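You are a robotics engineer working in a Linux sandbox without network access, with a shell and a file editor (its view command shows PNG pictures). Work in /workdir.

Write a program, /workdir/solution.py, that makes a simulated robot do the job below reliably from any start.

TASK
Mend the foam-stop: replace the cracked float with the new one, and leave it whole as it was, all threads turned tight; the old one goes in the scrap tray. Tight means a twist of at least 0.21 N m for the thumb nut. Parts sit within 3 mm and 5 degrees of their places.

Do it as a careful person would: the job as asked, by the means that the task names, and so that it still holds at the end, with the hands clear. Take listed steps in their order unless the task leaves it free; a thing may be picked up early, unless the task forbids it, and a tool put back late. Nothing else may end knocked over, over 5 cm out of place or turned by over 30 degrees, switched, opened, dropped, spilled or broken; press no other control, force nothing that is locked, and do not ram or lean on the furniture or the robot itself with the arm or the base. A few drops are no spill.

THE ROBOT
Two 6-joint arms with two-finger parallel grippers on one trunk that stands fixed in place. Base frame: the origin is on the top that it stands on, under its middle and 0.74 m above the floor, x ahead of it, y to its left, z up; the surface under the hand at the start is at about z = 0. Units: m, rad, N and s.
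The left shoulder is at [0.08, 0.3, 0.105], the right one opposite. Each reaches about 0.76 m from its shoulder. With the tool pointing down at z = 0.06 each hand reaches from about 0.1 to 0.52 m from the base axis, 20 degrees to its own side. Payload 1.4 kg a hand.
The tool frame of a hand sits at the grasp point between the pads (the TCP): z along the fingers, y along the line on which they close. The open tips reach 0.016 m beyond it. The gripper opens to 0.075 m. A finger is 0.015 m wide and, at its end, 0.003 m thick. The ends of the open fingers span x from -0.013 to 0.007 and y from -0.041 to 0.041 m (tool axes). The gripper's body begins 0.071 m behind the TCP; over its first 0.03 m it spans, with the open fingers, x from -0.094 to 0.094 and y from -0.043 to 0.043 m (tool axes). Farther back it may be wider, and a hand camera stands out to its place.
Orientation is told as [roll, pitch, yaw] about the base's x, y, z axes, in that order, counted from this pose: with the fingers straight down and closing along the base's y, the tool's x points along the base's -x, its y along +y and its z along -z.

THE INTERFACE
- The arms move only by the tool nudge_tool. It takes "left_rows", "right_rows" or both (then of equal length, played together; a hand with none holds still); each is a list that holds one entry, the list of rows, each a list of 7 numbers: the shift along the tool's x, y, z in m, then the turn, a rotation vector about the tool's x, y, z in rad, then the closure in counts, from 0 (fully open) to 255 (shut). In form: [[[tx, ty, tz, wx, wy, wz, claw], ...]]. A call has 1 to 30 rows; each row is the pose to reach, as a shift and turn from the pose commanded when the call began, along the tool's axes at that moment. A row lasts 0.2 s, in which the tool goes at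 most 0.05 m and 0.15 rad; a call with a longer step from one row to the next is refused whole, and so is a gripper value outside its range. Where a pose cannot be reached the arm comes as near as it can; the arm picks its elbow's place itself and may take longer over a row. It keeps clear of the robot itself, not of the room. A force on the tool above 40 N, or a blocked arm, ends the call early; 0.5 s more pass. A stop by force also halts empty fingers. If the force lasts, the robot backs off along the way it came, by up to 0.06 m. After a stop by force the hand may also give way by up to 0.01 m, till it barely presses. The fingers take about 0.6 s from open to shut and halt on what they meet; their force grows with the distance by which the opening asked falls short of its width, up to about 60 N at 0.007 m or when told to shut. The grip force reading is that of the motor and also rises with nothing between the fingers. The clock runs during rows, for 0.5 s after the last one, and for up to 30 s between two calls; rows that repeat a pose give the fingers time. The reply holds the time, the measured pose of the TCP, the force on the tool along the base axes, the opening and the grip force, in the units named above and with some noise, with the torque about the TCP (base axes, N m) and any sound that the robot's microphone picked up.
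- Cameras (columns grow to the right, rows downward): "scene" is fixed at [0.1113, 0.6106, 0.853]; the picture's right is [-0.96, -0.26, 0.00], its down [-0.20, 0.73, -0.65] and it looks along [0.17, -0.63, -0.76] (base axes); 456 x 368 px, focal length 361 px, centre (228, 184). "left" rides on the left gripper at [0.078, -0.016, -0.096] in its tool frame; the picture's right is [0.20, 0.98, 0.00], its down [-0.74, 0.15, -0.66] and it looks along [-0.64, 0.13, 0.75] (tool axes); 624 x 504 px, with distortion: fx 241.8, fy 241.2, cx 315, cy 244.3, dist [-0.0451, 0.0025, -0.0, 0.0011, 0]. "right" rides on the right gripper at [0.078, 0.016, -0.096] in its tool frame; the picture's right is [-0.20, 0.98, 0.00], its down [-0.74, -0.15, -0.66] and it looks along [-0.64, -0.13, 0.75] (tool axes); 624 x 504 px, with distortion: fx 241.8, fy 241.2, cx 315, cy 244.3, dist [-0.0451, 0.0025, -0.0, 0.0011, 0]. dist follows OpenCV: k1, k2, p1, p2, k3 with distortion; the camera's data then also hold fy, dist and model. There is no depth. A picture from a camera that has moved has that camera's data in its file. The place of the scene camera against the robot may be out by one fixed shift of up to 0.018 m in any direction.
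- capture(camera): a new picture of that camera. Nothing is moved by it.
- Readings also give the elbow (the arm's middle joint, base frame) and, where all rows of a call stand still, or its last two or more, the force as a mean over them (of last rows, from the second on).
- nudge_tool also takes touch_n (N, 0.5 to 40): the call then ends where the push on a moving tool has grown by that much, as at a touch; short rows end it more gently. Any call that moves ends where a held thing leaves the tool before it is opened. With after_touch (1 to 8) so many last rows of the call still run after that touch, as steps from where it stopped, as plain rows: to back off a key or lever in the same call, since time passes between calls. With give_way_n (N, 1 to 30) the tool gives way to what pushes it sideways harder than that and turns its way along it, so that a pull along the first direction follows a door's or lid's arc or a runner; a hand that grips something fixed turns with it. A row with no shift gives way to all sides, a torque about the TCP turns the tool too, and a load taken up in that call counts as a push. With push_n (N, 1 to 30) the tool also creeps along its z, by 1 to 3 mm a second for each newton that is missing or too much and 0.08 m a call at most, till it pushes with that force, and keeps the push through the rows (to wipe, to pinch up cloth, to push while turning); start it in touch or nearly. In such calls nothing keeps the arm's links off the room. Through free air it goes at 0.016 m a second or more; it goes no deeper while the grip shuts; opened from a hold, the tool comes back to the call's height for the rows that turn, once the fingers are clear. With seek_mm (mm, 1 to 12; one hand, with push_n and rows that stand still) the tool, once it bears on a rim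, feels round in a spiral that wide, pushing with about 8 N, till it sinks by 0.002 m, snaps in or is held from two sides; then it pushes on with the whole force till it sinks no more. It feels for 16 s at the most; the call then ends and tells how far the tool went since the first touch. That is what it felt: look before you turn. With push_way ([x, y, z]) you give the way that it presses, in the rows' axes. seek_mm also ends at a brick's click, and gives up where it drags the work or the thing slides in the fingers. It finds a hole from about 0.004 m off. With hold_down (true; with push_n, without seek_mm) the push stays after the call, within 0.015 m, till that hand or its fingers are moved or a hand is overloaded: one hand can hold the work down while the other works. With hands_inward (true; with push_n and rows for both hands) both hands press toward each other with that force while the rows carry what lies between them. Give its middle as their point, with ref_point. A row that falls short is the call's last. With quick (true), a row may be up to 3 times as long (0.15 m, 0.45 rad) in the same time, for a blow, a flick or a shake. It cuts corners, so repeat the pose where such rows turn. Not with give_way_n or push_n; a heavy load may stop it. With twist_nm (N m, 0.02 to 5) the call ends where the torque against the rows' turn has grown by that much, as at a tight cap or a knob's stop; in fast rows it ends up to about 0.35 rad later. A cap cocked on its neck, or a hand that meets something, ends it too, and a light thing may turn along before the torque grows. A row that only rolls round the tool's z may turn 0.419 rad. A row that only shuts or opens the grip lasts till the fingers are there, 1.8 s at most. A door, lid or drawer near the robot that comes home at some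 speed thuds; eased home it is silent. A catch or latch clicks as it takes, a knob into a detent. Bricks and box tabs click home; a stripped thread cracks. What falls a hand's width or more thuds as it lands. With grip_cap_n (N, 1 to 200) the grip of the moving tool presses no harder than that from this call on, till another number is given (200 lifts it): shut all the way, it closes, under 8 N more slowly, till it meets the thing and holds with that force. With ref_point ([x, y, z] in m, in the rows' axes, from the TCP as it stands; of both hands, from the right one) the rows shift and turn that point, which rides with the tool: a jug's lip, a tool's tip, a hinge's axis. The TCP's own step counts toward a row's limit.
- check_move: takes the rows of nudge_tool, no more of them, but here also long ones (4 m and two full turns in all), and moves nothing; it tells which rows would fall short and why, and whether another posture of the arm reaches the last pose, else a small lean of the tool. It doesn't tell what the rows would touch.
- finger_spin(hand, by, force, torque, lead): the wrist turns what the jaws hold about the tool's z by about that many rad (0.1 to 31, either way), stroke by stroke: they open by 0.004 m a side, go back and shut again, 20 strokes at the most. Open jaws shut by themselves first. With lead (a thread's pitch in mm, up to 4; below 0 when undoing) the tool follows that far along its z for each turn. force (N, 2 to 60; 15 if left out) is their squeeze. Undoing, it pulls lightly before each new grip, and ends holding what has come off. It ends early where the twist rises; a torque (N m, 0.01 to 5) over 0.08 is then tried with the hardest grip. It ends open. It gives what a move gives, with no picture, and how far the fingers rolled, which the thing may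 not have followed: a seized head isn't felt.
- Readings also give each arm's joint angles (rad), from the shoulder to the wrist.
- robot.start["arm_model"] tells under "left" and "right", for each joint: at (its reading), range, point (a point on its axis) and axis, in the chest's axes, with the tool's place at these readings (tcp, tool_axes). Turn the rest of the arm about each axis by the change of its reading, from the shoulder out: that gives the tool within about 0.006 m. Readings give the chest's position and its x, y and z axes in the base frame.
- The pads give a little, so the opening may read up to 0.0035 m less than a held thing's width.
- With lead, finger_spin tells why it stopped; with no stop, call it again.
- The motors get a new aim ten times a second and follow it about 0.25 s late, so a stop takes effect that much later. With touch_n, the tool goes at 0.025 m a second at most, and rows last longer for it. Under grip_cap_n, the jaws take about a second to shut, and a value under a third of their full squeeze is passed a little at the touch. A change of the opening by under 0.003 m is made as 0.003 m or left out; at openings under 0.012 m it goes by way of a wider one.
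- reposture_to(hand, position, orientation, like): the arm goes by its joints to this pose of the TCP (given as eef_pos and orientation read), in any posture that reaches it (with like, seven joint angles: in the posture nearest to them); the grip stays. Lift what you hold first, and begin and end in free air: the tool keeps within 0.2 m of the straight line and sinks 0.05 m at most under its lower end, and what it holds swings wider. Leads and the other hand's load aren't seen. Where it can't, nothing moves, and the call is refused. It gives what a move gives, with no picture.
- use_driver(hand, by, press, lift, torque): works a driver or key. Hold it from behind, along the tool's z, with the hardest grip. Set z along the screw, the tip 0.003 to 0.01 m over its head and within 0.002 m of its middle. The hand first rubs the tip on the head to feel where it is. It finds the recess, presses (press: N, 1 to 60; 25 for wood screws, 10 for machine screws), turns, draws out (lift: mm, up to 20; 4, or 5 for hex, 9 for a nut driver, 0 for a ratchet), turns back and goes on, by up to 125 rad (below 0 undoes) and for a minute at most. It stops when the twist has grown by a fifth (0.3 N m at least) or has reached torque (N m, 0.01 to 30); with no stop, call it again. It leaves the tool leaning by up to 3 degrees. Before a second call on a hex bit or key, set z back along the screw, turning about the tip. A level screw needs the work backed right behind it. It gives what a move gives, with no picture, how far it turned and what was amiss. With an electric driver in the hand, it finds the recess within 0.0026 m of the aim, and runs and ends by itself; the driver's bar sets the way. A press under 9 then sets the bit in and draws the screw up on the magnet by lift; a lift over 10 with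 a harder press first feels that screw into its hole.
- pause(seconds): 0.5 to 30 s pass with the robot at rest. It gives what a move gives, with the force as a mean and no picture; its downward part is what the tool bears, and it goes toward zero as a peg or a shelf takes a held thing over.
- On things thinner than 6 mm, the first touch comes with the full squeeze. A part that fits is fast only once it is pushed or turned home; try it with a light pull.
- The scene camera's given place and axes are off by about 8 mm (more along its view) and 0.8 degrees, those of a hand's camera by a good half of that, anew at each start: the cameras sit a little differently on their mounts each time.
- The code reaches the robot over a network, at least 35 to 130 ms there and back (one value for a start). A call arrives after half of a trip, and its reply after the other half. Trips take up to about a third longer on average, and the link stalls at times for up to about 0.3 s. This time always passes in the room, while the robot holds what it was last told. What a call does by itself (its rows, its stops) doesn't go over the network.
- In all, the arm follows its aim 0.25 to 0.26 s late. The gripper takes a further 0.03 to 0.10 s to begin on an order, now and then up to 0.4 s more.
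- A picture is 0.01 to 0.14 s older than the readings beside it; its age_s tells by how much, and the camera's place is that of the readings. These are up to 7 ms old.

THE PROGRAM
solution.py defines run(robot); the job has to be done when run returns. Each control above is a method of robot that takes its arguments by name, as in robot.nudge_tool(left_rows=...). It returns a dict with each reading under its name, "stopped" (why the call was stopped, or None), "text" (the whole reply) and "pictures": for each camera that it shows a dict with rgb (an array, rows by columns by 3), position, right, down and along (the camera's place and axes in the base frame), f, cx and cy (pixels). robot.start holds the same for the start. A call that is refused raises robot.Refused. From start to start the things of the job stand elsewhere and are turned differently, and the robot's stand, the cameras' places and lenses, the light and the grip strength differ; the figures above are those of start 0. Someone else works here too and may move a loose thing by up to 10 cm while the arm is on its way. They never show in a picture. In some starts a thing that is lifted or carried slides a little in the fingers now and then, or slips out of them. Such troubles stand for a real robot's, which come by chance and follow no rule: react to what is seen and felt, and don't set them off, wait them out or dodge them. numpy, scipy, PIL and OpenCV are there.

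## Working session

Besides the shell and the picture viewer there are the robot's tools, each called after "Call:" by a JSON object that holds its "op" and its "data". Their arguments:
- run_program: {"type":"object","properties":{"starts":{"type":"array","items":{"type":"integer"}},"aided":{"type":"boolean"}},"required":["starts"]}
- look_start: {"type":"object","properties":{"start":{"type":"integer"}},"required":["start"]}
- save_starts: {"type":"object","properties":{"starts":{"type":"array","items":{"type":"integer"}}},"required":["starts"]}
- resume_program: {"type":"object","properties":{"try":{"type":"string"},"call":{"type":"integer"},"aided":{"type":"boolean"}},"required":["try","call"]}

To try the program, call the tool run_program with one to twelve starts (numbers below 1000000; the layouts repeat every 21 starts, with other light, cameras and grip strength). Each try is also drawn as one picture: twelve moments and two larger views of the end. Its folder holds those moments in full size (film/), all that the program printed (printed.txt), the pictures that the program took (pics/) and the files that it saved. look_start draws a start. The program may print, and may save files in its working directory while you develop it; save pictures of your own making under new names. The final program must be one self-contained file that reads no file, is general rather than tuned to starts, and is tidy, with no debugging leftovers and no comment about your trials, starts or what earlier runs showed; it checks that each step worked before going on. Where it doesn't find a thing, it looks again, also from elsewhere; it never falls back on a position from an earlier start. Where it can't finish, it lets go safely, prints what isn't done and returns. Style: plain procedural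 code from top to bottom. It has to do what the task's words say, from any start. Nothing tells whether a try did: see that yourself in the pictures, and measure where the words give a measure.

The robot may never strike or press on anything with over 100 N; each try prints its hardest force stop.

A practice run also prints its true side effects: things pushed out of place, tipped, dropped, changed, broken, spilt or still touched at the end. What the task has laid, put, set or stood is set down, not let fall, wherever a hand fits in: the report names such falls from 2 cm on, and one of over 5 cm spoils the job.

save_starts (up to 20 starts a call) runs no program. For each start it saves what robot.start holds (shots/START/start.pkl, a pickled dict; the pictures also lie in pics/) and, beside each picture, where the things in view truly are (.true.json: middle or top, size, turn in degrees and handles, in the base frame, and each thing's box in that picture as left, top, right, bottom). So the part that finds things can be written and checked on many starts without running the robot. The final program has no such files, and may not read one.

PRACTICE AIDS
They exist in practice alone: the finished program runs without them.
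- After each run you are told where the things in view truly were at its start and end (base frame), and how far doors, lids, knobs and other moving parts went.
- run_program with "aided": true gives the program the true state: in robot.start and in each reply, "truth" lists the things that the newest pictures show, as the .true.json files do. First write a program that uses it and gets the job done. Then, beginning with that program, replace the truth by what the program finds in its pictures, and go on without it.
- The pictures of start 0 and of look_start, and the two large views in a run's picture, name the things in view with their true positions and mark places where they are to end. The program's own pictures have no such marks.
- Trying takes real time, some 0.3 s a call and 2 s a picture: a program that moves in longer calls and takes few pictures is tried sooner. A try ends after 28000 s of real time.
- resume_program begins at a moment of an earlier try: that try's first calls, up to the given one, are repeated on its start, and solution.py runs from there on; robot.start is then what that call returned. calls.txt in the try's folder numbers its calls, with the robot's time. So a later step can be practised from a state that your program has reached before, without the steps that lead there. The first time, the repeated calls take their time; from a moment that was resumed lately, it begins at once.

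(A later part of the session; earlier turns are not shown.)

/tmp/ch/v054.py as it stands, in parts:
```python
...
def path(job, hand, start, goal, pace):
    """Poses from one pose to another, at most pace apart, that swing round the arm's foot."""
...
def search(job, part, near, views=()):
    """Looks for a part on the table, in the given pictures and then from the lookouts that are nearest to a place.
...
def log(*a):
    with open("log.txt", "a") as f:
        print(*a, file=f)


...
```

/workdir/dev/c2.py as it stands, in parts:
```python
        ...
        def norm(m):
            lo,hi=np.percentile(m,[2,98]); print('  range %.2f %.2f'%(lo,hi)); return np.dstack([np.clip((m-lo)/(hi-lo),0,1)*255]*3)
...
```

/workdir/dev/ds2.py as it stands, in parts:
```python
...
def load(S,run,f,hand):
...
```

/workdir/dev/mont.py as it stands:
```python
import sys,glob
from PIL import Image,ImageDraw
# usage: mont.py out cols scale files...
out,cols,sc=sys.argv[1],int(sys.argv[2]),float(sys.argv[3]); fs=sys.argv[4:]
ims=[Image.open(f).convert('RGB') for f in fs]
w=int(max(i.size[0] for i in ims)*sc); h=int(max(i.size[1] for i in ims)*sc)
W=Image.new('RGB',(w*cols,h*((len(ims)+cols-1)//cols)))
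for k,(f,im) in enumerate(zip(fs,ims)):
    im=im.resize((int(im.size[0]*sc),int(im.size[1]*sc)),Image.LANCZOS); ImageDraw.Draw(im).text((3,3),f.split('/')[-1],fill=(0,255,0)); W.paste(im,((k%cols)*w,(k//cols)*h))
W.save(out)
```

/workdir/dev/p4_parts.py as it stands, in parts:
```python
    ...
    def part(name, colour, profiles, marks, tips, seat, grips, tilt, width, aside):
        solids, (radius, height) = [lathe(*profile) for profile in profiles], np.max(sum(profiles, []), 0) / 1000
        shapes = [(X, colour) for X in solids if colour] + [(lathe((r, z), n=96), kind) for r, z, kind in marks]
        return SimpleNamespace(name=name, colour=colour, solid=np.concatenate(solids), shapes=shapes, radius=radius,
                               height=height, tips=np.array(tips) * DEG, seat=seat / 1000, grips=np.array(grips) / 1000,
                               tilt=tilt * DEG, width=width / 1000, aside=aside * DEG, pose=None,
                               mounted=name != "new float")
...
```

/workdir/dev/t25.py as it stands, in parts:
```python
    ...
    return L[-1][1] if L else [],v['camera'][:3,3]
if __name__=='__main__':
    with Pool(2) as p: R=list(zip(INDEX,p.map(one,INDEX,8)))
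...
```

```bash
cd /workdir/runs/057_start137; python3 /workdir/dev/mont.py /tmp/m.png 2 1.0 d064*.jpg d079*.jpg d072*.jpg d071*.jpg
```

```text
(no output)
```

View /tmp/m.png

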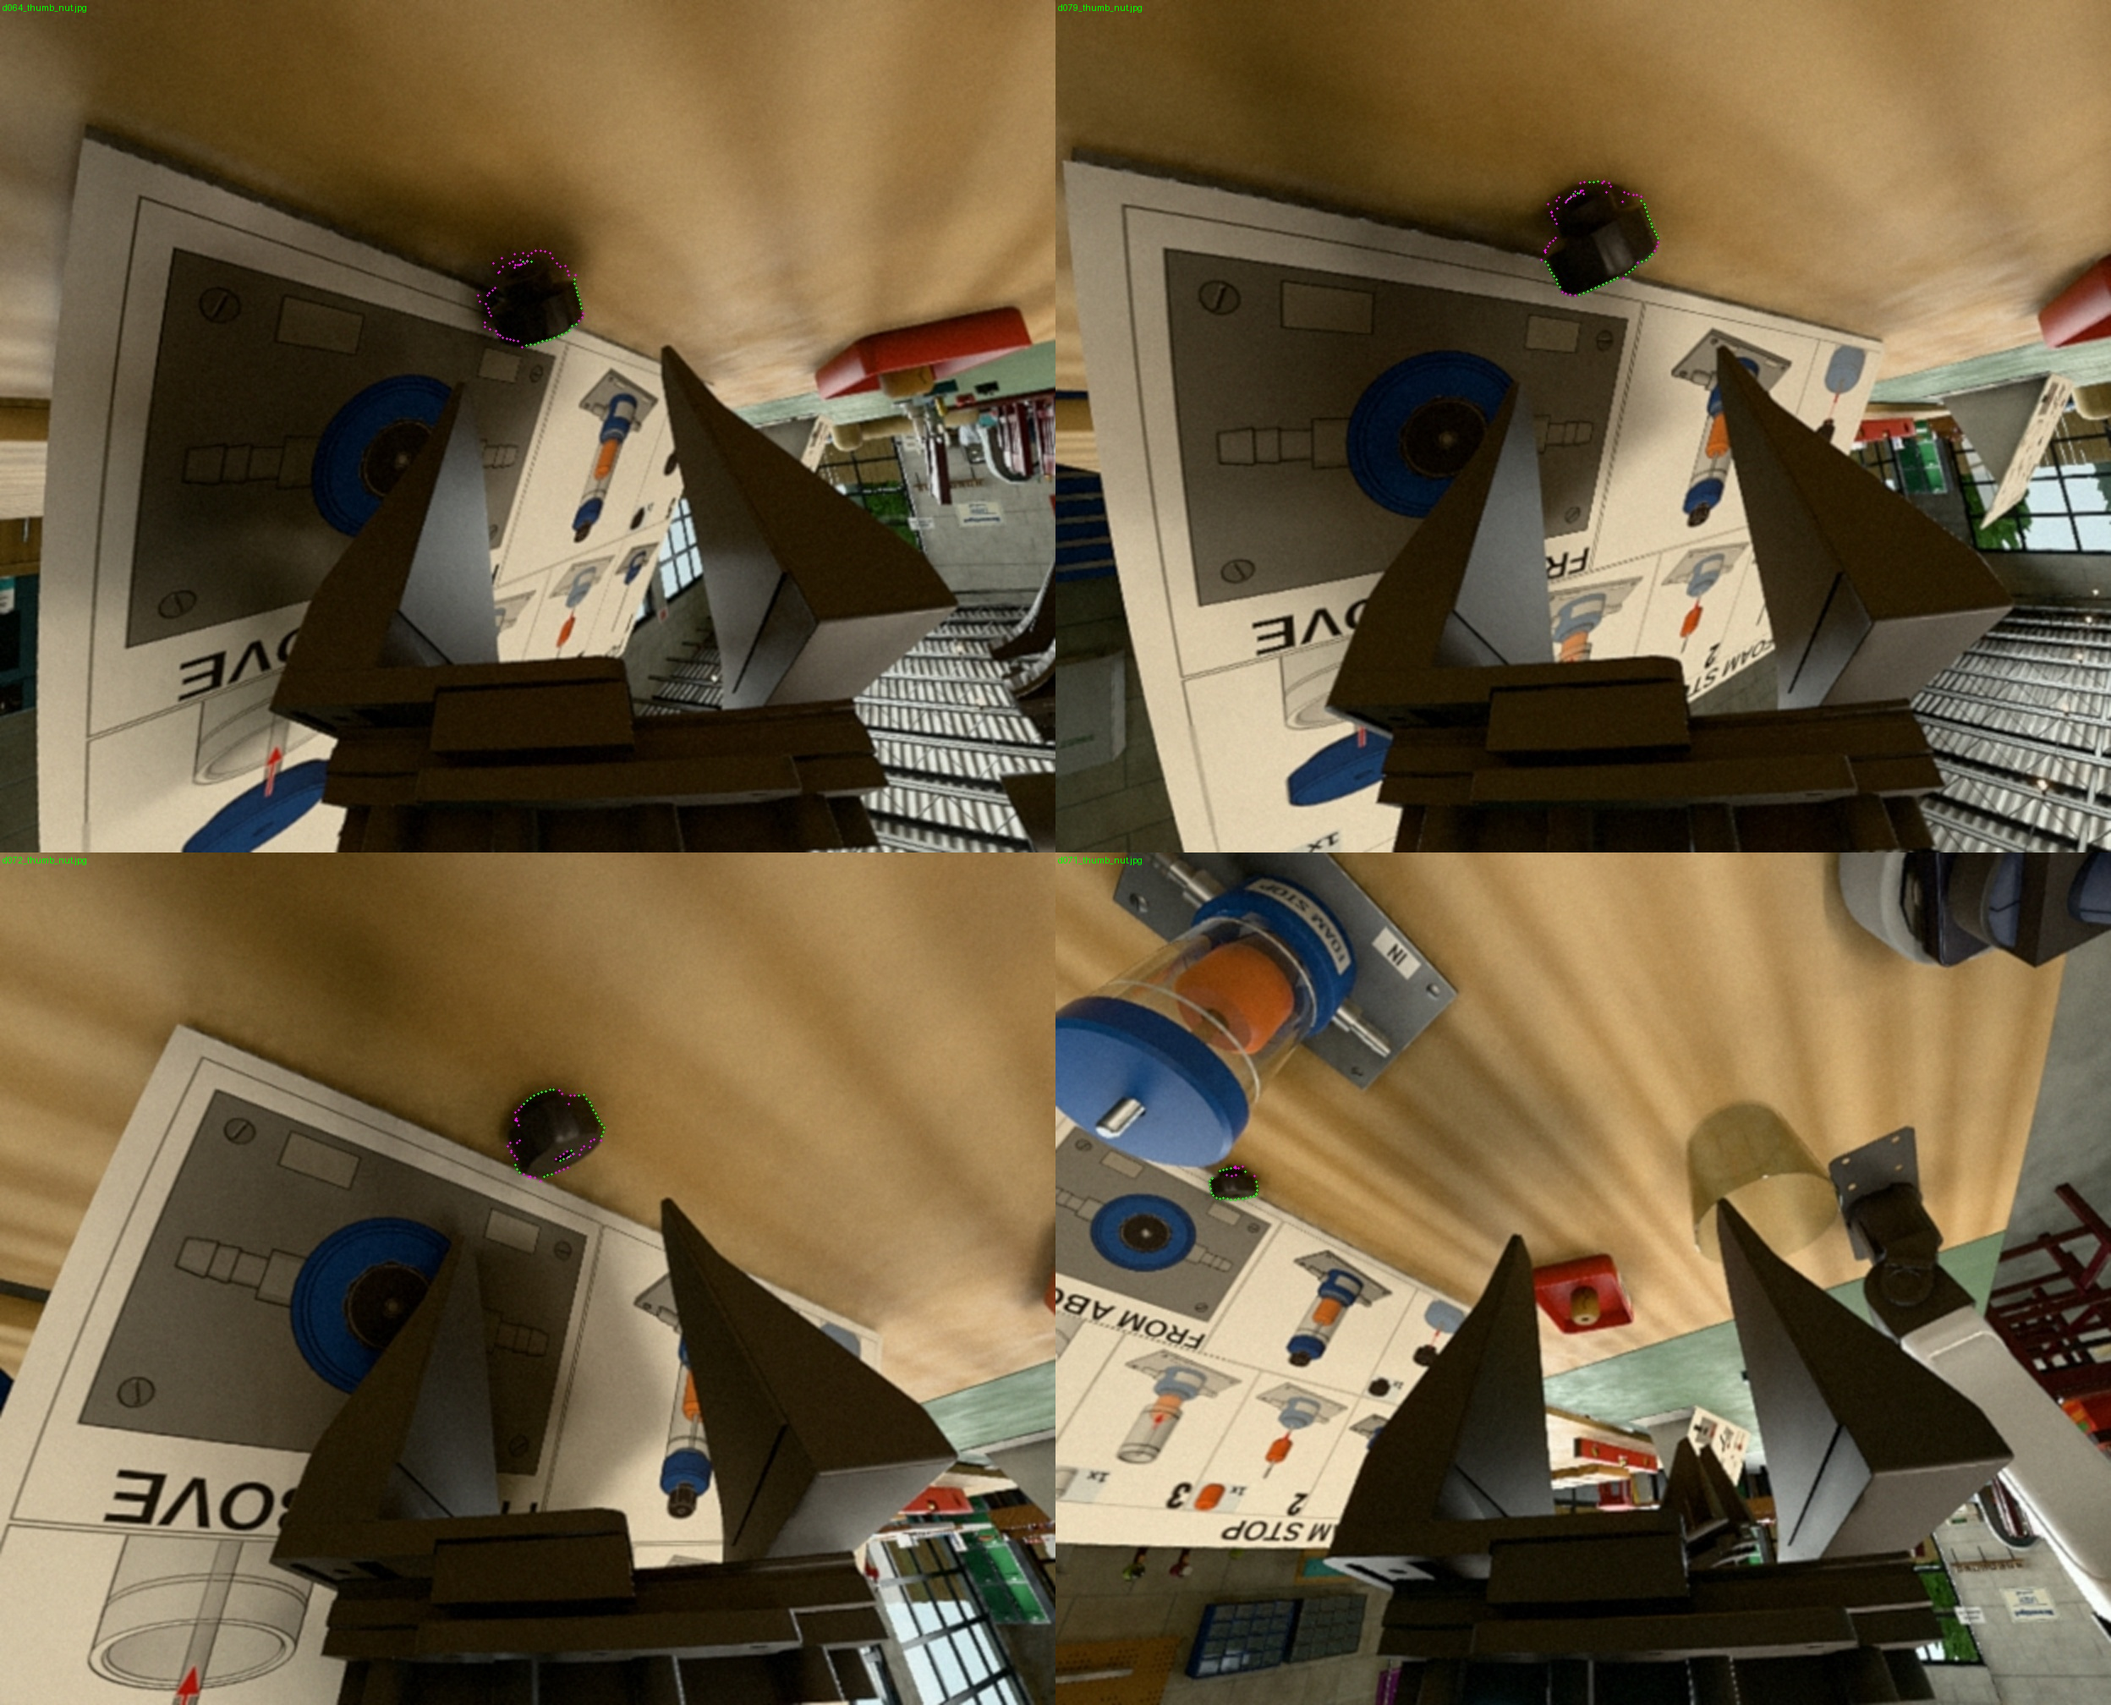

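```bash
cd /workdir/dev; cat r3.py; cat build.py; cat dbg.py | head -150; ls /workdir/runs/057_start137/*.pkl; grep -n "360\.\|385\.\|36[0-9]\." /workdir/runs/057_start137/calls.txt | cut -c1-160 | head
```

```text
# ---- cut


def run(robot):
    job = revive(robot, "/workdir/runs/047_start50/refit_chamber.pkl")
    nut, cover, chamber, old, new = job.parts
    try:
        refit(job, chamber)
        lookout(job, "right", -55, 0.24, -80); state(job, "right", "side 1")
        lookout(job, "right", 50, 0.25, 80); state(job, "right", "side 2")
        lookout(job, "right", -55, 0.24, -80); state(job, "right", "side 1")
        lookout(job, "right", 95, 0.18); state(job, "right", "plain")
    except Lost:
        log("lost")
    withdraw(job)
import sys,re
args=[a for a in sys.argv[1:] if a.endswith('.py')]; opts=[a for a in sys.argv[1:] if not a.endswith('.py')]
out=open('/workdir/dev/p1_geom.py').read()
for f in ['p2_vis.py','p3_arm.py']+[a for a in args if a!='inject.py']:
    s=open('/workdir/dev/'+f).read(); out+=s.split('# ---- cut\n')[-1]
if 'final' in opts:
    out=''.join(l for l in out.splitlines(True) if not re.match(r'\s*((log|dbg|state|tr|truth|keep|extra|failed)\(|FITS\.|result\["dbg"\])',l))
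else:
    out+='\n\n'+open('/workdir/dev/dbg.py').read()
    if 'inject.py' in args: out+='\n'+'\n'.join(opts)+'\n'+open('/workdir/dev/inject.py').read()
open('/workdir/solution.py','w').write(out); compile(out,'solution.py','exec')
import pickle
np.set_printoptions(precision=2, suppress=True, linewidth=200)
DBG = {"n": 0}


def log(*a):
    with open("log.txt", "a") as f:
        print(*a, file=f)


def dbg(view, fits, name):
    DBG["n"] += 1
    fits = fits if isinstance(fits, list) else [fits]
    im = cv2.resize(view["pic"]["rgb"], None, fx=2, fy=2, interpolation=cv2.INTER_CUBIC)
    for r in fits:
        if "dbg" in r:
            for u, g in zip(*r["dbg"][:2]):
                cv2.circle(im, tuple(int(round(v)) for v in u * 2 + 0.5), 1, (0, 255, 0) if g else (255, 0, 255), -1)
    cv2.imwrite("d%03d_%s.jpg" % (DBG["n"], name.replace(" ", "_")), im[..., ::-1])
    log("  fit", DBG["n"], name, [(round(float(r["share"]), 2), r["count"]) for r in fits if r])


def truth(job, *names):
    for t in job.reply.get("truth", []):
        if t["name"] in names and "centre" in t:
            log("     TRUE", t["name"], t["centre"], "yaw", t["yaw"], "tilt", t["tilt"])


def state(job, hand, note=""):
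    T = tool(job, hand)
    r = job.reply
    log("t=%.0f" % r["t"], note, hand, T[:3, 3] * 1000, "tilt %.1f" % (np.arccos(-T[2, 2]) / DEG), "y_z %.1f" % (T[2, 1] / DEG), "open", r[hand + "_opening"],
        "grip", r[hand + "_grasp_force"], "F", r[hand + "_force"], "M", r[hand + "_moment"], r["stopped"])


def extra(job):
    std = ("t:", "left_", "right_", "chest", "left joints", "right joints")
    log("     TEXT", [l for l in job.reply["text"].split("\n") if not l.startswith(std)])


def keep(job, name):
    pickle.dump({k: v for k, v in vars(job).items() if k not in ("robot", "reply", "views")}, open(name + ".pkl", "wb"))
    log("KEPT", name, "t", job.reply["t"])


def restore(robot, path):
    job = SimpleNamespace(**pickle.load(open(path, "rb")))
    job.robot, job.views = robot, []
    job.reply = robot.pause(seconds=0.5)
    return job


def tr(job, part):
    truth(job, {"cover": "chamber cover", "chamber": "clear chamber", "old float": "cracked float"}.get(part.name, part.name))
FITS = []


def failed(job):
    import traceback
    log(traceback.format_exc())
    extra(job)
    keep(job, "failed")
    for c in ("scene", "right", "left"):
        r = job.robot.capture(camera=c)
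        log(c, [(t["name"], t["centre"], t["tilt"]) for t in r.get("truth", []) if "centre" in t])


plain_look, WATCH = look, {}
def look(job, hand):
    view = plain_look(job, hand)
    for t in job.reply.get("truth", []):
        if "centre" in t and t["name"].split()[0] in ("leaflet", "cup", "scrap"):
            if np.abs(np.array(WATCH.setdefault(t["name"], t["centre"])) - t["centre"]).max() > 0.0025:
                log("t=%.0f MOVED" % job.reply["t"], t["name"], WATCH[t["name"]], t["centre"])
                WATCH[t["name"]] = t["centre"]
    return view


def revive(robot, path):
    old = restore(robot, path)
    parts = new_parts()
    for p, q in zip(parts, old.parts):
        p.pose, p.mounted = q.pose, q.mounted
    old.parts = parts
    for k, v in dict(gripped=0.0, fell=None, unseen=None, failed=[], undone=0.0).items():
        if not hasattr(old, k):
            setattr(old, k, v)
    return old
/workdir/runs/057_start137/failed.pkl
/workdir/runs/057_start137/fasten_thumb_nut.pkl
/workdir/runs/057_start137/recover_thumb_nut.pkl
/workdir/runs/057_start137/refit_chamber.pkl
/workdir/runs/057_start137/refit_cover.pkl
/workdir/runs/057_start137/refit_new_float.pkl
/workdir/runs/057_start137/remove_chamber.pkl
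/workdir/runs/057_start137/remove_cover.pkl
/workdir/runs/057_start137/remove_thumb_nut.pkl
/workdir/runs/057_start137/scrap_old_float.pkl
230:230 360.3 s nudge_tool
231:231 361.6 s nudge_tool
232:232 364.2 s pause
233:233 366.4 s nudge_tool
234:234 366.5 s capture
235:235 367.9 s nudge_tool
236:236 367.9 s capture
237:237 369.8 s nudge_tool
238:238 369.9 s capture
247:247 385.4 s nudge_tool
```

```bash
cd /workdir/dev; cat p2_vis.py; cat t6.py; cat t1.py | head -60
```

```text
from p1_geom import *
# ---- cut


# Fitting outlines to pictures

def make_view(pic):
    """A picture with its colour maps; each map is high on one kind of surface."""
    rgb = pic["rgb"].astype(np.float32)
    soft = cv2.GaussianBlur(rgb, (0, 0), 0.8)
    r, g, b = soft[..., 0], soft[..., 1], soft[..., 2]
    cool = (b - r) / (b + r + 12)
    red = (r - g) / (r + g + 12)
    light = np.log(soft.max(2) + 12)
    warm = np.log((r + 8) / (g + 8))
    yellow = np.log((g + 8) / (b + 8)) - 2 * warm
    wood = (warm > 0.15) & (warm < 0.5) & (np.abs(yellow) < 0.4) & (r > 65)
    lit = r > 65
    if wood.any():
        warm, yellow = warm - np.median(warm[wood]), yellow - np.median(yellow[wood])
        lit |= r > 0.42 * np.median(r[wood])
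    maps = {
        "blue": np.clip((cool - 0.02) / 0.3, 0, 1),
        "steel": np.clip((cool + 0.5) / 0.4, 0, 1) * np.clip((0.3 - cool) / 0.1, 0, 1),
        "red": np.clip((red - 0.22) / 0.16, 0, 1),
        "ochre": np.clip(yellow / 0.55, 0, 1) * (warm > -0.05) * (warm < 0.3) * (r > 40),
        "dark": np.clip((5.0 - light) / 1.0, 0, 1),
        "wood": ((warm > -0.11) & lit).astype(np.float32),
        "brown": (r - b) / (r + 200),
        "tan": np.log((r + 8) / (b + 8)),
        "bore": -1.5 * light,
        "light": light,
        "white": 2.5 * np.log(cv2.GaussianBlur(rgb[..., 2], (0, 0), 1.0) + 20),
        "grey": 2.5 * cv2.GaussianBlur(np.log(b + 8) - 1.7 * np.log(r + 8), (0, 0), 0.7),
    }
    return {"pic": pic, "rgb": cv2.GaussianBlur(rgb, (0, 0), 0.6), "maps": maps}


def sample(image, uv):
    uv = uv.astype(np.float32)
    return cv2.remap(image, uv[..., 0], uv[..., 1], cv2.INTER_LINEAR, borderMode=cv2.BORDER_REPLICATE)


def outline(pic, T, X, spacing=2.5):
    """Points of a convex solid along its outline in the picture, their pixels and outward normals."""
    P = place(T, X)
    if P[:, 2].min() < 0.01:
        return np.zeros((0, 3)), np.zeros((0, 2)), np.zeros((0, 2))
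    xy = P[:, :2] / P[:, 2:] * pic["f"]
    a = cv2.convexHull(xy.astype(np.float32), returnPoints=False).ravel()
    b = np.roll(a, -1)
    length = np.linalg.norm(xy[b] - xy[a], axis=1) + 1e-9
    ends = np.cumsum(length)
    s = np.arange(0.5, ends[-1], max(spacing, ends[-1] / 400))
    k = np.searchsorted(ends, s)
    share = 1 - (ends[k] - s) / length[k]
    za, zb = P[a[k], 2], P[b[k], 2]
    share = share * za / (share * za + (1 - share) * zb)
    along = X[b[k]] - X[a[k]]
    points = X[a[k]] + along * share[:, None]
    uv = to_pixels(pic, place(T, points))
    t = to_pixels(pic, place(T, points + along * 0.01)) - uv
    normals = np.c_[t[:, 1], -t[:, 0]] / (np.linalg.norm(t, axis=1)[:, None] + 1e-12)
    return points, uv, normals


def near_half(pic, T, X):
    """Points on the near side of a ring, their pixels and normals."""
    eye = inv(T)[:2, 3] - X[:, :2]
    near = (X[:, :2] * eye).sum(1) > 0.25 * np.linalg.norm(X[:, :2], axis=1) * np.linalg.norm(eye, axis=1)
    uv = to_pixels(pic, place(T, X))
    t = np.roll(uv, -1, 0) - np.roll(uv, 1, 0)
    normals = np.c_[t[:, 1], -t[:, 0]] / (np.linalg.norm(t, axis=1)[:, None] + 1e-12)
    return X[near], uv[near], normals[near]


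def paint(pic, T, X, mask, grow=0):
    """Marks the pixels that a convex solid covers."""
    P = place(T, X)
    P[:, 2] = np.maximum(P[:, 2], 0.011)
    uv = outline(pic, np.eye(4), P, 4)[1]
    if len(uv) > 2:
        poly = np.round(np.clip(uv, -3000, 3000) * 8).astype(np.int32)
        cv2.fillPoly(mask, [poly], 1, shift=3)
        if grow:
            cv2.polylines(mask, [poly], True, 1, 2 * grow + 1, shift=3)
    return mask


def facing_eye(T, X):
    """How squarely the end face that bears this circle is turned to the camera, from -1 to 1."""
    return unit(inv(T)[:3, 3] - X.mean(0))[2] * np.sign(X[0, 2] - 0.001)


def visible_edges(view, T, shapes):
    """Outline points of the shapes; each solid is hidden by the view's cover, by the later ones and by those of its
    own colour. A bore is a circle on an end face, and white is a painted ring."""
    pic, cover, found = view["pic"], view["hidden"].copy(), []
    for k, (X, colour) in reversed(list(enumerate(shapes))):
        solid = colour not in ("white", "bore")
        if colour and (solid or colour == "white" or facing_eye(T, X) > 0.1):
            points, uv, normals = (near_half if colour == "white" else outline)(pic, T, X)
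            hidden = cover
            for Y in [Y for Y, other in shapes[:k] if solid and other == colour]:
                hidden = paint(pic, T, Y, hidden.copy(), 1)
            ok = in_sight({"hidden": hidden}, uv)
            if ok.any():
                found.append((colour, points[ok], uv[ok], normals[ok]))
        if solid:
            paint(pic, T, X, cover, 2)
    return found


def contrast(view, colour, uv, n):
    """How much the picture looks like that edge, or like a white line, at these pixels."""
    m = view["maps"][colour]
    inner, outer = sample(m, uv - 3 * n), sample(m, uv + 3 * n)
    if colour == "white":
        return np.clip(sample(m, uv) - np.maximum(inner, outer), -0.1, 0.6)
    return np.clip(inner - outer, -1, 1)


def best_shift(view, T, shapes, reach):
    """The shift in pixels at which the outlines lie best on edges of their colours, and its score."""
    grid = np.arange(-reach, reach + 1, 2.0)
    shifts = np.stack(np.meshgrid(grid, grid), -1).reshape(-1, 1, 2)
    score = np.zeros(len(shifts))
    for colour, _, uv, n in visible_edges(view, T, shapes):
        score += contrast(view, colour, shifts + uv, n).mean(1) * np.sqrt(len(uv))
    return shifts[np.argmax(score), 0], score.max()


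def find_edges(view, colour, uv, normals, reach):
    """For each point, the distance along its normal to the edge of that colour, and how clear it is."""
    s = np.arange(-reach - 3, reach + 3.01, 0.5)
    line = uv[:, None] + s[None, :, None] * normals[:, None]
    rgb, m = sample(view["rgb"], line), sample(view["maps"][colour], line)
    if colour == "white":
        before, here, after = m[:, 5:-7], m[:, 6:-6], m[:, 7:-5]
        strength = np.clip(here - np.maximum(m[:, :-12], m[:, 12:]), 0, 1)
    else:
        change = np.linalg.norm(rgb[:, 2:] - rgb[:, :-2], axis=2)
        before, here, after = change[:, 4:-6], change[:, 5:-5], change[:, 6:-4]
        strength = np.clip(m[:, 2:-10] - m[:, 10:-2], 0, 1) * here / (here + (2 if colour == "bore" else 6))
    s = s[6:-6]
    score = ((here >= before) & (here > after)) * strength * np.exp(-0.7 * (s / reach) ** 2)
    i, k = np.arange(len(uv)), np.argmax(score, 1)
    a, b, c = before[i, k], here[i, k], after[i, k]
    return s[k] + 0.25 * np.clip((a - c) / (a - 2 * b + c - 1e-6), -1, 1), np.clip(score[i, k] / 0.3 - 0.2, 0, 1)


def fit_pose(view, shapes, guess, spread, seek=0, start=None):
    """Fits the outlines of shapes to the picture. Poses are in the camera's frame, spread is the doubt about the
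    guess along its own axes (six deviations or a covariance) and seek how many pixels it may be off."""
    pic = view["pic"]
    spread = np.asarray(spread, float)
    prior = np.diag(spread ** -2.0) if spread.ndim == 1 else np.linalg.inv(spread)
    T = guess.copy() if start is None else start.copy()
    shift = best_shift(view, T, shapes, seek)[0] if seek else None
    result = {"T": T, "info": np.zeros((6, 6)), "pull": np.zeros(6), "share": 0.0, "count": 0, "lines": []}
    for reach in ([0] if seek else []) + [7, 5, 4, 3, 2.5, 2.5]:
        edges = visible_edges(view, T, shapes)
        if sum(len(e[1]) for e in edges) < 12:
            return result
        X, uv, n = (np.concatenate([e[k] for e in edges]) for k in (1, 2, 3))
        if reach:
            offset, clear = np.concatenate([find_edges(view, e[0], e[2], e[3], reach) for e in edges], 1)
        else:
            offset, clear = n @ shift, np.full(len(n), 0.2)
        J = np.stack([((to_pixels(pic, place(T @ step(d), X)) - uv) * n).sum(1) for d in np.eye(6) * 1e-5], 1) / 1e-5
        d, home = np.zeros(6), gap(T, guess)
        for _ in range(5):
            miss = offset - J @ d
            w = clear / (1 + (miss / (0.15 * reach ** 1.5 if reach else 20)) ** 2) ** 1.5
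            info = J.T @ (J * w[:, None])
            d = np.linalg.solve(info + prior, J.T @ (w * offset) + prior @ home)
        T = T @ step(d)
    miss = offset - J @ d
    good = (np.abs(miss) < 1.0) & (clear > 0.2)
    lines = np.split(good, np.cumsum([len(e[1]) for e in edges])[:-1])[::-1]
    result.update(T=T, info=info, pull=J.T @ (w * miss), share=good.mean(), count=int(good.sum()), lines=lines)
    result["dbg"] = (uv + n * offset[:, None], good, miss, X)
    return result


def blobs(view, colour, least, level=0.55):
    """Outlines and areas of the patches of one colour, the largest first."""
    mask = ((view["maps"][colour] > level) & (view["hidden"] == 0)).astype(np.uint8)
    mask = cv2.morphologyEx(mask, cv2.MORPH_OPEN, np.ones((3, 3), np.uint8))
    hulls = [cv2.convexHull(c) for c in cv2.findContours(mask, cv2.RETR_EXTERNAL, cv2.CHAIN_APPROX_SIMPLE)[0]]
    found = [(h[:, 0].astype(float), cv2.contourArea(h)) for h in hulls]
    return sorted((b for b in found if b[1] >= least), key=lambda b: -b[1])


def thin_lines(image, width):
    """How much brighter than the surroundings the lines of a map are that are thinner than so many pixels."""
    return cv2.morphologyEx(image, cv2.MORPH_TOPHAT, np.ones((width, width), np.uint8))


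def middle(hull):
    m = cv2.moments(hull.astype(np.float32))
    return np.array([m["m10"], m["m01"]]) / m["m00"]


def at_height(view, uv, z):
    """Where the rays through these pixels reach height z; rays that never do end far away."""
    eye, rays = view["camera"][:3, 3], to_rays(view["pic"], uv) @ view["camera"][:3, :3].T
    return eye + rays * ((eye[2] - z) / np.maximum(-rays[:, 2], 1e-3))[:, None]


def pixels_of(view, P):
    return to_pixels(view["pic"], place(inv(view["camera"]), P))


def seen_area(view, T, X):
    uv = outline(view["pic"], inv(view["camera"]) @ T, X, 4)[1]
    return cv2.contourArea(uv.astype(np.float32)) if len(uv) > 2 else 0.0


def in_picture(view, uv):
    h, w = view["hidden"].shape
    return (uv[..., 0] > 4) & (uv[..., 0] < w - 5) & (uv[..., 1] > 4) & (uv[..., 1] < h - 5)


def in_sight(view, uv):
    h, w = view["hidden"].shape
    u, v = np.clip(uv[..., 0] + 0.5, 0, w - 1).astype(int), np.clip(uv[..., 1] + 0.5, 0, h - 1).astype(int)
    return in_picture(view, uv) & (view["hidden"][v, u] == 0)
import sys,glob
S={}; exec(open('/workdir/solution.py').read().split('# practice only')[0],S)
S['dbg']=S['log']=lambda *a:None
from ds2 import *
name=sys.argv[1]; n=bad=0; errs=[]
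for run in sorted(glob.glob('../runs/0[2-9][0-9]_*')):
    if not os.path.exists(run+'/remove_chamber.pkl') or run[8:11]=='020': continue
    for _,f,hand,nm,c,yaw,tilt in collect(run):
        if nm!=name: continue
        job,v=load(S,run,f,hand); part=[p for p in job.parts if p.name==name][0]
        P=S['spot_part'](job,v,part); dist=np.linalg.norm(v['camera'][:3,3]-c); n+=1
        if P is None: print(f[8:],'%.2f'%dist,'MISSED',tilt); bad+=1; continue
        p,h,tip=S['lie_of'](part,P); tip=np.degrees(tip); e=np.linalg.norm((p-c)[:2])*1000
        if len(part.tips)==2: tilt=min(tilt,180-tilt)
        if abs(tip-tilt)>20 or e>10: bad+=1; print(f[8:],'%.2f'%dist,'true',tilt,'got %.0f'%tip,'err %.0f'%e)
        else: errs.append(e)
print(name,n,'views',bad,'bad; err',np.percentile(errs,[50,90]))
from ds import *
import time,multiprocessing as mp
from PIL import Image,ImageDraw
name=sys.argv[1]
def one(d):
    job,shots=load(d); part=[p for p in job.parts if p.name==name][0]; res=[]
    for k,s in enumerate(shots):
        if s['tag'] not in ('out','near '+name): continue
        v=view_of(job,s); t=s['truth'].get(TN[name])
        if part.mounted: continue
        t0=time.time(); P=spot_part(job,v,part); dt=time.time()-t0
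        vis=False; dist=0
        if t:
            c=np.array(t['centre']); tv=table_view(job,v)
            vis=in_sight(tv,pixels_of(v,c+box([-12,12],[-12,12],[-8,8]))).mean()>0.9; dist=np.linalg.norm(c-v['camera'][:3,3])
        fs=[f for f in S.FITS if P is None or np.linalg.norm((v['camera']@f[0]['T']-P)[:3,3])<0.01]
        best=max(fs,key=lambda f:f[0]['share']*np.sqrt(f[0]['count']),default=None)
        b="sh %.2f n %d tip %.0f dz %.1f"%(best[0]["share"],best[0]["count"],best[1]/DEG,best[2][2]*1000) if best else ''
        if P is None: r='miss' if vis and dist<0.5 else 'none'; e=0
        else:
            p,h,tip=lie_of(part,P); e=np.linalg.norm(p[:2]-t['centre'][:2])*1000 if t else 999
            tt=t['tilt'] if t else 0
            if len(part.tips)==2: tt=min(tt,180-tt)
            r='FALSE' if e>30 else 'tip' if abs(tip/DEG-tt)>25 else 'ok'
        im=None
        if r not in('ok','none'):
            u=pixels_of(v,(place(P,UP*part.height/2) if P is not None else c)[None])[0]; w=70 if name=='chamber' else 40
            im=Image.fromarray(s['pic']['rgb']).crop((int(u[0])-w,int(u[1])-w,int(u[0])+w,int(u[1])+w)).resize((240,240),Image.BICUBIC); D=ImageDraw.Draw(im)
            if best and 'dbg' in best[0]:
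                for q,g in zip(*best[0]['dbg'][:2]):
                    q=(q+0.5-np.array([int(u[0])-w,int(u[1])-w]))*120/w; D.ellipse([q[0]-1,q[1]-1,q[0]+1,q[1]+1],fill=(0,255,0) if g else (255,0,255))
            im=im.rotate(180); D=ImageDraw.Draw(im); D.text((2,2),'%s %s %d %s d%.2f\n%s'%(r,d[-2:],k,s['tag'][:4],dist,b),fill=(255,255,0))
        res.append((r,s['tag'][:4],e,best[0]['share'] if best else 0,dt,im))
    return res
with mp.Pool(2) as p: R=sum(p.map(one,RUNS),[])
from collections import Counter
print(name,dict(Counter((r[1],r[0]) for r in R)), 'time',max(r[4] for r in R))
for tag in ('near','out'):
    a=np.array([r[2:4] for r in R if r[0]=='ok' and r[1]==tag]); print(tag,'err',np.percentile(a[:,0],[50,90,100]),'share',np.percentile(a[:,1],[0,10,50]))
T=[r[5] for r in sorted(R,key=lambda r:r[0],reverse=True) if r[5]]
if len(T)>32: T=T[:16]+T[16::max(1,(len(T)-16)//16)][:16]
W=Image.new('RGB',(240*8,240*max(1,(len(T)+7)//8)))
for k,im in enumerate(T): W.paste(im,(k%8*240,k//8*240))
W.save('/tmp/%s.png'%name.replace(' ','_'))
```

```bash
cd /workdir/dev; cat ds2.py; cat inject.py; cat > w11.py <<'EOF'
import pickle,numpy as np
S={}; exec(open('/workdir/solution.py').read(),S)
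for n in ('recover_thumb_nut','fasten_thumb_nut'):
    j=pickle.load(open('/workdir/runs/057_start137/%s.pkl'%n,'rb'))
    W=j['walls']
    for y in np.unique(np.round(W[:,1],3)):
        w=W[np.abs(W[:,1]-y)<1e-3]
        print(n,y,w[:,0].min().round(3),w[:,0].max().round(3),w[:,3].max().round(3))
EOF
python3 w11.py; python3 - <<'EOF'
import json,glob
for f in sorted(glob.glob('/workdir/shots/2000/*.true.json')+glob.glob('/workdir/shots/2000/pics/*.true.json'))[:3]:
    d=json.load(open(f))
    for t in (d if isinstance(d,list) else d.get('things',d)):
        if 'leaf' in str(t): print(f,t)
EOF
```

```text
# data set of logged sightings: (run, picture, hand, part name, true centre, yaw, tilt)
import sys,glob,re,os,pickle,json
import numpy as np
from PIL import Image
def collect(run):
    f=run+'/ds2.pkl'
    if os.path.exists(f): return pickle.load(open(f,'rb'))
    L=open(run+'/log.txt').read().split('\n'); out=[]
    fs=sorted(glob.glob(run+'/pics/*right.png')+glob.glob(run+'/pics/*left.png'))
    th=np.array([np.array(Image.open(f).convert('RGB').resize((124,100)),float) for f in fs])
    for i,l in enumerate(L):
        m=re.match(r'  fit (\d+) (thumb nut|cover|chamber|old float|new float) ',l)
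        if m and i+2<len(L) and 'TRUE' in L[i+2] and re.match(r'  (sighted|seen|found)',L[i+1]):
            t=re.match(r'.*(\[.*\]) yaw (\S+) tilt (\S+)',L[i+2])
            h=Image.open(run+'/d%03d_%s.jpg'%(int(m.group(1)),m.group(2).replace(' ','_')))
            d=np.abs(th-np.array(h.resize((124,100)),float)).mean((1,2,3))
            p=fs[d.argmin()]
            out.append((run,p,'left' if 'left' in p else 'right',m.group(2),np.array(eval(t.group(1))),float(t.group(2)),float(t.group(3))))
    pickle.dump(out,open(f,'wb')); return out
def load(S,run,f,hand):
    job=S['SimpleNamespace'](**pickle.load(open(sorted(glob.glob(run+'/remove_chamber.pkl'))[0],'rb'))); job.views=[]
    job.held={'left':None,'right':None}
    for p in job.parts: p.pose=None
    new=S['new_parts']()
    for p,q in zip(new,job.parts): p.mounted=q.mounted
    job.parts=new
    pic=json.load(open(f[:-4]+'.json')); pic['rgb']=np.array(Image.open(f).convert('RGB'))
    old=[s[0] for s in job.sightings if s[0]['hand']==hand][-1]
    read=S['camera_pose'](pic)@S['inv'](old['mount'])
    q=np.array(job.model[hand]['at'])[S['JOINTS']]; q[0]=S['heading_to'](job,hand,read[:3,3])
    q,_=S['solve_joints'](job,hand,read,q); q,short=S['solve_joints'](job,hand,read,q)
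    v=S['make_view'](pic); v['shot']=dict(hand=hand,read=read,mount=old['mount'],stance=S['posture'](job,hand,q)); v['opening']=0.06
    return job,S['refresh'](job,v)
# practice only: lets a held part go once, somewhere on its way
PLAN = {}
plain_send = send
def send(job, hand, rows, **options):
    if not PLAN:
        rng = np.random.default_rng(int(abs(job.robot.start["right_eef_pos"][2] * 1e5) + abs(job.robot.start["left_eef_pos"][0] * 1e4)) + SEED)
        PLAN.update(todo={n: rng.random() for n in rng.choice(WHO, HOWMANY, replace=False)}, rng=rng)
        log("INJECT PLAN", PLAN["todo"])
    held = job.held[hand]
    if held and held[0].name in PLAN["todo"] and len(rows) > 5 and not options:
        T = read_pose(job.reply, hand)
        ps = [(T @ step(np.array(r[:6])) @ held[1])[:3, 3] for r in rows]
        ok = [k for k, p in enumerate(ps) if p[2] > MINZ and MAXR > np.linalg.norm(p[:2] - unit_pose(job)[:2, 3]) > MINR]
        if ok and PLAN["rng"].random() < 0.7:
            k = ok[int(PLAN["todo"].pop(held[0].name) * len(ok))]
            c = claw_for(held[0].width + 0.012)
            plain_send(job, hand, rows[:k + 1] + [r[:6] + [c] for r in (rows[k + 1:] + [rows[-1]] * 3)[:min(3, 29 - k)]])
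            log("INJECT DROP", held[0].name, ps[k] * 1000)
            return plain_send(job, hand, [[0, 0, 0, 0, 0, 0, 255]])
    return plain_send(job, hand, rows, **options)


# practice only: grips a part higher than the program believes, as if it had slid
plain_grasp = grasp
def grasp(job, hand, part, P):
    if PLAN["rng"].random() < SLIDES and P[2, 2] > 0.9:
        s = PLAN["rng"].uniform(0.5, 1) * {"chamber": 0.02, "cover": 0.011, "thumb nut": 0.009}.get(part.name, 0.015)
        log("INJECT SLIDE", part.name, s)
        settle(job, hand, frame(s * UP) @ tool(job, hand), tolerance=0.001, tries=3)
        P = frame(s * UP) @ P
    return plain_grasp(job, hand, part, P)
recover_thumb_nut -0.27 0.65 0.69 0.138
recover_thumb_nut -0.25 0.61 0.69 0.248
recover_thumb_nut -0.23 0.55 0.69 0.27
recover_thumb_nut -0.21 0.52 0.69 0.27
recover_thumb_nut -0.19 0.52 0.69 0.27
recover_thumb_nut -0.17 0.52 0.69 0.27
recover_thumb_nut -0.15 0.52 0.69 0.27
recover_thumb_nut -0.13 0.52 0.69 0.27
recover_thumb_nut -0.11 0.52 0.69 0.27
recover_thumb_nut -0.09 0.52 0.69 0.27
recover_thumb_nut -0.07 0.52 0.69 0.27
recover_thumb_nut -0.05 0.52 0.69 0.27
recover_thumb_nut -0.03 0.53 0.69 0.27
recover_thumb_nut -0.01 0.53 0.69 0.27
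recover_thumb_nut 0.01 0.53 0.69 0.27
recover_thumb_nut 0.03 0.53 0.69 0.27
recover_thumb_nut 0.05 0.53 0.69 0.27
recover_thumb_nut 0.07 0.53 0.69 0.27
recover_thumb_nut 0.09 0.53 0.69 0.27
recover_thumb_nut 0.11 0.53 0.69 0.27
recover_thumb_nut 0.13 0.53 0.69 0.27
recover_thumb_nut 0.15 0.53 0.69 0.27
recover_thumb_nut 0.17 0.53 0.69 0.27
recover_thumb_nut 0.19 0.53 0.69 0.27
recover_thumb_nut 0.21 0.53 0.69 0.27
recover_thumb_nut 0.23 0.53 0.69 0.27
recover_thumb_nut 0.25 0.53 0.69 0.27
recover_thumb_nut 0.27 0.56 0.69 0.27
recover_thumb_nut 0.29 0.56 0.69 0.27
fasten_thumb_nut -0.25 0.61 0.69 0.248
fasten_thumb_nut -0.23 0.55 0.69 0.27
fasten_thumb_nut -0.21 0.53 0.69 0.27
fasten_thumb_nut -0.19 0.53 0.69 0.27
fasten_thumb_nut -0.17 0.53 0.69 0.27
fasten_thumb_nut -0.15 0.53 0.69 0.27
fasten_thumb_nut -0.13 0.53 0.69 0.27
fasten_thumb_nut -0.11 0.53 0.69 0.27
fasten_thumb_nut -0.09 0.53 0.69 0.27
fasten_thumb_nut -0.07 0.53 0.69 0.27
fasten_thumb_nut -0.05 0.53 0.69 0.27
fasten_thumb_nut -0.03 0.54 0.69 0.27
fasten_thumb_nut -0.01 0.54 0.69 0.27
fasten_thumb_nut 0.01 0.54 0.69 0.27
fasten_thumb_nut 0.03 0.54 0.69 0.27
fasten_thumb_nut 0.05 0.54 0.69 0.27
fasten_thumb_nut 0.07 0.54 0.69 0.27
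fasten_thumb_nut 0.09 0.54 0.69 0.27
fasten_thumb_nut 0.11 0.54 0.69 0.27
fasten_thumb_nut 0.13 0.54 0.69 0.27
fasten_thumb_nut 0.15 0.54 0.69 0.27
fasten_thumb_nut 0.17 0.54 0.69 0.27
fasten_thumb_nut 0.19 0.54 0.69 0.27
fasten_thumb_nut 0.21 0.55 0.69 0.27
fasten_thumb_nut 0.23 0.56 0.69 0.27
fasten_thumb_nut 0.25 0.57 0.69 0.27
fasten_thumb_nut 0.27 0.57 0.69 0.27
fasten_thumb_nut 0.29 0.57 0.69 0.27
/workdir/shots/2000/pics/000_left.true.json {'name': 'leaflet', 'centre': [0.573, -0.162, 0.133], 'size': [0.42, 0.193, 0.265], 'yaw': -82.0, 'tilt': 0, 'foot_top_z': [0.0, 0.265], 'box': [-23, 166, 127, 358]}
/workdir/shots/2000/pics/000_right.true.json {'name': 'leaflet', 'centre': [0.573, -0.162, 0.133], 'size': [0.42, 0.193, 0.265], 'yaw': -82.0, 'tilt': 0, 'foot_top_z': [0.0, 0.265], 'box': [262, 125, 656, 527]}
/workdir/shots/2000/pics/000_scene.true.json {'name': 'leaflet', 'centre': [0.573, -0.162, 0.133], 'size': [0.42, 0.193, 0.265], 'yaw': -82.0, 'tilt': 0, 'foot_top_z': [0.0, 0.265], 'box': [154, 90, 281, 225]}
```

```bash
cd /workdir/dev; mkdir -p old/v057; cp p?_*.py old/v057/; cat ds.py | head -40; cat > t26.py <<'EOF'
# every logged look for a part in which its true place is known, found or not
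import sys,glob,re,os,pickle,multiprocessing as mp
from ds2 import *
def collect3(run):
    f=run+'/ds7.pkl'
    if os.path.exists(f): return pickle.load(open(f,'rb'))
    L=open(run+'/log.txt').read().split('\n'); out=[]
    fs=sorted(glob.glob(run+'/pics/*right.png')+glob.glob(run+'/pics/*left.png'))
    th=None
    for i,l in enumerate(L):
        m=re.match(r'  fit (\d+) (thumb nut) ',l)
        if not m: continue
        t=None
        for l2 in L[i+1:]:
            if re.search(r'shut on|LOST|INJECT|PUT',l2): break
            if 'TRUE thumb nut' in l2: t=re.match(r'.*(\[.*\]) yaw (\S+) tilt (\S+)',l2); break
        if not t: continue
        if th is None: th=np.array([np.array(Image.open(f).convert('RGB').resize((124,100)),float) for f in fs])
        h=Image.open(run+'/d%03d_%s.jpg'%(int(m.group(1)),m.group(2).replace(' ','_')))
        d=np.abs(th-np.array(h.resize((124,100)),float)).mean((1,2,3)); p=fs[d.argmin()]
        out.append((run,p,'left' if 'left' in p else 'right',m.group(2),np.array(eval(t.group(1))),float(t.group(2)),float(t.group(3))))
    pickle.dump(out,open(run+'/ds7.pkl','wb')); return out
if __name__=='__main__':
    runs=[r for r in sorted(glob.glob('../runs/0[2-9][0-9]_*')) if os.path.exists(r+'/remove_chamber.pkl') and r[8:11]!='020' and os.path.exists(r+'/log.txt') and os.path.isdir(r+'/pics')]
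    with mp.Pool(2) as p: R=sum(p.map(collect3,runs),[])
    print(len(runs),len(R)); pickle.dump(R,open('nutviews.pkl','wb'))
EOF
time python3 t26.py; nproc; df -h /workdir | tail -1
```

```text
import pickle,glob,sys
sys.path.insert(0,'/workdir')
import solution as S
from solution import *
S.dbg=lambda *a:None
S.log=lambda *a:None
TN={"cover":"chamber cover","chamber":"clear chamber","old float":"cracked float","thumb nut":"thumb nut","new float":"new float"}
def load(d):
    job=SimpleNamespace(**pickle.load(open(d+'/end.pkl','rb')))
    job.parts=new_parts(); job.held={"left":None,"right":None}; job.tray=None
    out=[]
    for tag,pic,shot,opening,truth,mounted in pickle.load(open(d+'/shots.pkl','rb')):
        out.append(dict(tag=tag,pic=pic,shot=shot,opening=opening,truth={t['name']:t for t in truth if 'centre' in t},mounted=mounted))
    return job,out
def view_of(job,s):
    v=make_view(s['pic']); v['shot']=s['shot']; v['opening']=s['opening']
    for p,m in zip(job.parts,s['mounted']): p.mounted=m
    return refresh(job,v)
RUNS=['/workdir/runs/016_start%d'%k for k in (0,1,3,4,7,9,10,12,14,16)]
151 545
2
/dev/vda        252G   12G   70G  15% /
real	0m57.561s
user	1m44.032s
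sys	0m3.907s
```

```bash
cd /workdir/dev; cat > t27.py <<'EOF'
import sys,glob,os,pickle,multiprocessing as mp
S={}; exec(open(os.environ.get('SOL','/workdir/solution.py')).read().split('# practice only')[0],S)
S['dbg']=S['log']=lambda *a:None
from ds2 import *
R=pickle.load(open('nutviews.pkl','rb'))
def one(r):
    run,f,hand,nm,c,yaw,tilt=r
    job,v=load(S,run,f,hand); part=job.parts[0]
    for p in job.parts[1:3]: p.mounted=True
    part.mounted=False
    dist=np.linalg.norm(v['camera'][:3,3]-c)
    vis=S['in_sight'](S['table_view'](job,v),S['pixels_of'](v,c+S['box']([-12,12],[-12,12],[-8,8]))).mean()>0.9 and c[2]<0.03 and dist<0.5
    P=S['spot_part'](job,v,part)
    if P is None: return f,dist,'miss' if vis else 'none',0,tilt,0
    p,h,tip=S['lie_of'](part,P); tip=np.degrees(tip); e=np.linalg.norm((p-c)[:2])*1000
    return f,dist,'FALSE' if e>30 else 'tip' if abs(tip-tilt)>25 else 'ok',e,tilt,tip
with mp.Pool(2) as p: out=p.map(one,R)
pickle.dump(out,open('/tmp/nut_%s.pkl'%sys.argv[1],'wb'))
from collections import Counter
print(sorted(Counter(('near' if o[1]<0.26 else 'far',o[2]) for o in out).items()))
print('err near',np.percentile([o[3] for o in out if o[2]=='ok' and o[1]<0.26],[50,90,100]))
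for o in out:
    if o[1]<0.26 and o[2] not in('ok','none'): print(o[0][8:],'%.2f'%o[1],o[2],'%.0f'%o[3],o[4],'%.0f'%o[5])
EOF
python3 build.py p4_parts.py p5_job.py; cp /workdir/solution.py /tmp/base.py; time SOL=/tmp/base.py python3 t27.py base
```

```text
[(('far', 'miss'), 33), (('far', 'none'), 26), (('far', 'ok'), 104), (('far', 'tip'), 4), (('near', 'miss'), 24), (('near', 'ok'), 351), (('near', 'tip'), 3)]
err near [ 4.49  6.8  12.03]
022_start3/pics/342_left.png 0.14 tip 2 90.0 52
022_start3/pics/368_right.png 0.17 miss 0 90.0 0
022_start6/pics/328_right.png 0.16 tip 4 90.0 52
022_start6/pics/342_right.png 0.16 miss 0 90.0 0
022_start6/pics/367_right.png 0.15 miss 0 0.0 0
024_start10/pics/307_right.png 0.15 miss 0 90.0 0
024_start10/pics/321_right.png 0.15 miss 0 90.0 0
024_start10/pics/325_right.png 0.18 miss 0 90.0 0
024_start10/pics/351_right.png 0.15 miss 0 0.0 0
024_start10/pics/372_right.png 0.15 miss 0 180.0 0
024_start10/pics/416_right.png 0.15 miss 0 0.0 0
024_start5/pics/278_right.png 0.15 miss 0 180.0 0
024_start5/pics/302_right.png 0.18 tip 10 90.0 52
047_start56/pics/270_right.png 0.15 miss 0 180.0 0
049_start72/pics/281_right.png 0.15 miss 0 180.0 0
049_start72/pics/338_right.png 0.15 miss 0 0.0 0
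050_start81/pics/300_right.png 0.14 miss 0 0.0 0
053_start87/pics/338_right.png 0.18 miss 0 90.0 0
056_start125/pics/350_right.png 0.15 miss 0 90.0 0
057_start137/pics/294_right.png 0.15 miss 0 37.0 0
057_start137/pics/314_right.png 0.15 miss 0 38.0 0
057_start137/pics/335_right.png 0.13 miss 0 38.0 0
057_start137/pics/359_right.png 0.13 miss 0 38.0 0
057_start137/pics/380_right.png 0.14 miss 0 38.0 0
057_start137/pics/401_right.png 0.13 miss 0 38.0 0
057_start141/pics/296_right.png 0.18 miss 0 90.0 0
057_start141/pics/318_right.png 0.15 miss 0 0.0 0
real	3m13.746s
user	6m10.897s
sys	0m3.837s
```

```bash
cd /workdir/dev; cat > t28.py <<'EOF'
import sys,glob,os,pickle
S={}; exec(open(os.environ.get('SOL','/workdir/solution.py')).read().split('# practice only')[0],S)
S['dbg']=S['log']=lambda *a:None
from ds2 import *
from PIL import ImageDraw
R={r[1]:r for r in pickle.load(open('nutviews.pkl','rb'))}
out=pickle.load(open('/tmp/nut_%s.pkl'%sys.argv[1],'rb')); T=[]
far=len(sys.argv)>2
for o in out:
    if (o[1]>=0.26)==far and o[2] not in('ok','none'):
        run,f,hand,nm,c,yaw,tilt=R[o[0]]
        job,v=load(S,run,f,hand); part=job.parts[0]; part.mounted=False
        for p in job.parts[1:3]: p.mounted=True
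        S['spot_part'](job,v,part)
        u=S['pixels_of'](v,c[None])[0]; w=60 if not far else 30
        im=Image.fromarray(v['pic']['rgb']).crop((int(u[0])-w,int(u[1])-w,int(u[0])+w,int(u[1])+w)).resize((240,240),Image.BICUBIC); D=ImageDraw.Draw(im)
        fs=[x for x in S['FITS'] if np.linalg.norm((v['camera']@x[0]['T'])[:2,3]-c[:2])<0.025]
        best=max(fs,key=lambda f:f[0]['share']*np.sqrt(f[0]['count']),default=None); b=''
        if best and 'dbg' in best[0]:
            b="sh %.2f n %d tip %.0f dz %.1f"%(best[0]["share"],best[0]["count"],np.degrees(best[1]),best[2][2]*1000)
            for q,g in zip(*best[0]['dbg'][:2]):
                q=(q+0.5-np.array([int(u[0])-w,int(u[1])-w]))*120/w; D.ellipse([q[0]-1,q[1]-1,q[0]+1,q[1]+1],fill=(0,255,0) if g else (255,0,255))
        D.text((2,2),'%s %s %.0f\n%s'%(f[8:].replace('/pics',''),o[2],tilt,b),fill=(255,255,0)); T.append(im)
W=Image.new('RGB',(240*7,240*max(1,(len(T)+6)//7)))
for k,im in enumerate(T): W.paste(im,(k%7*240,k//7*240))
W.save('/tmp/m.png')
EOF
SOL=/tmp/base.py python3 t28.py base
```

```text
(no output)
```

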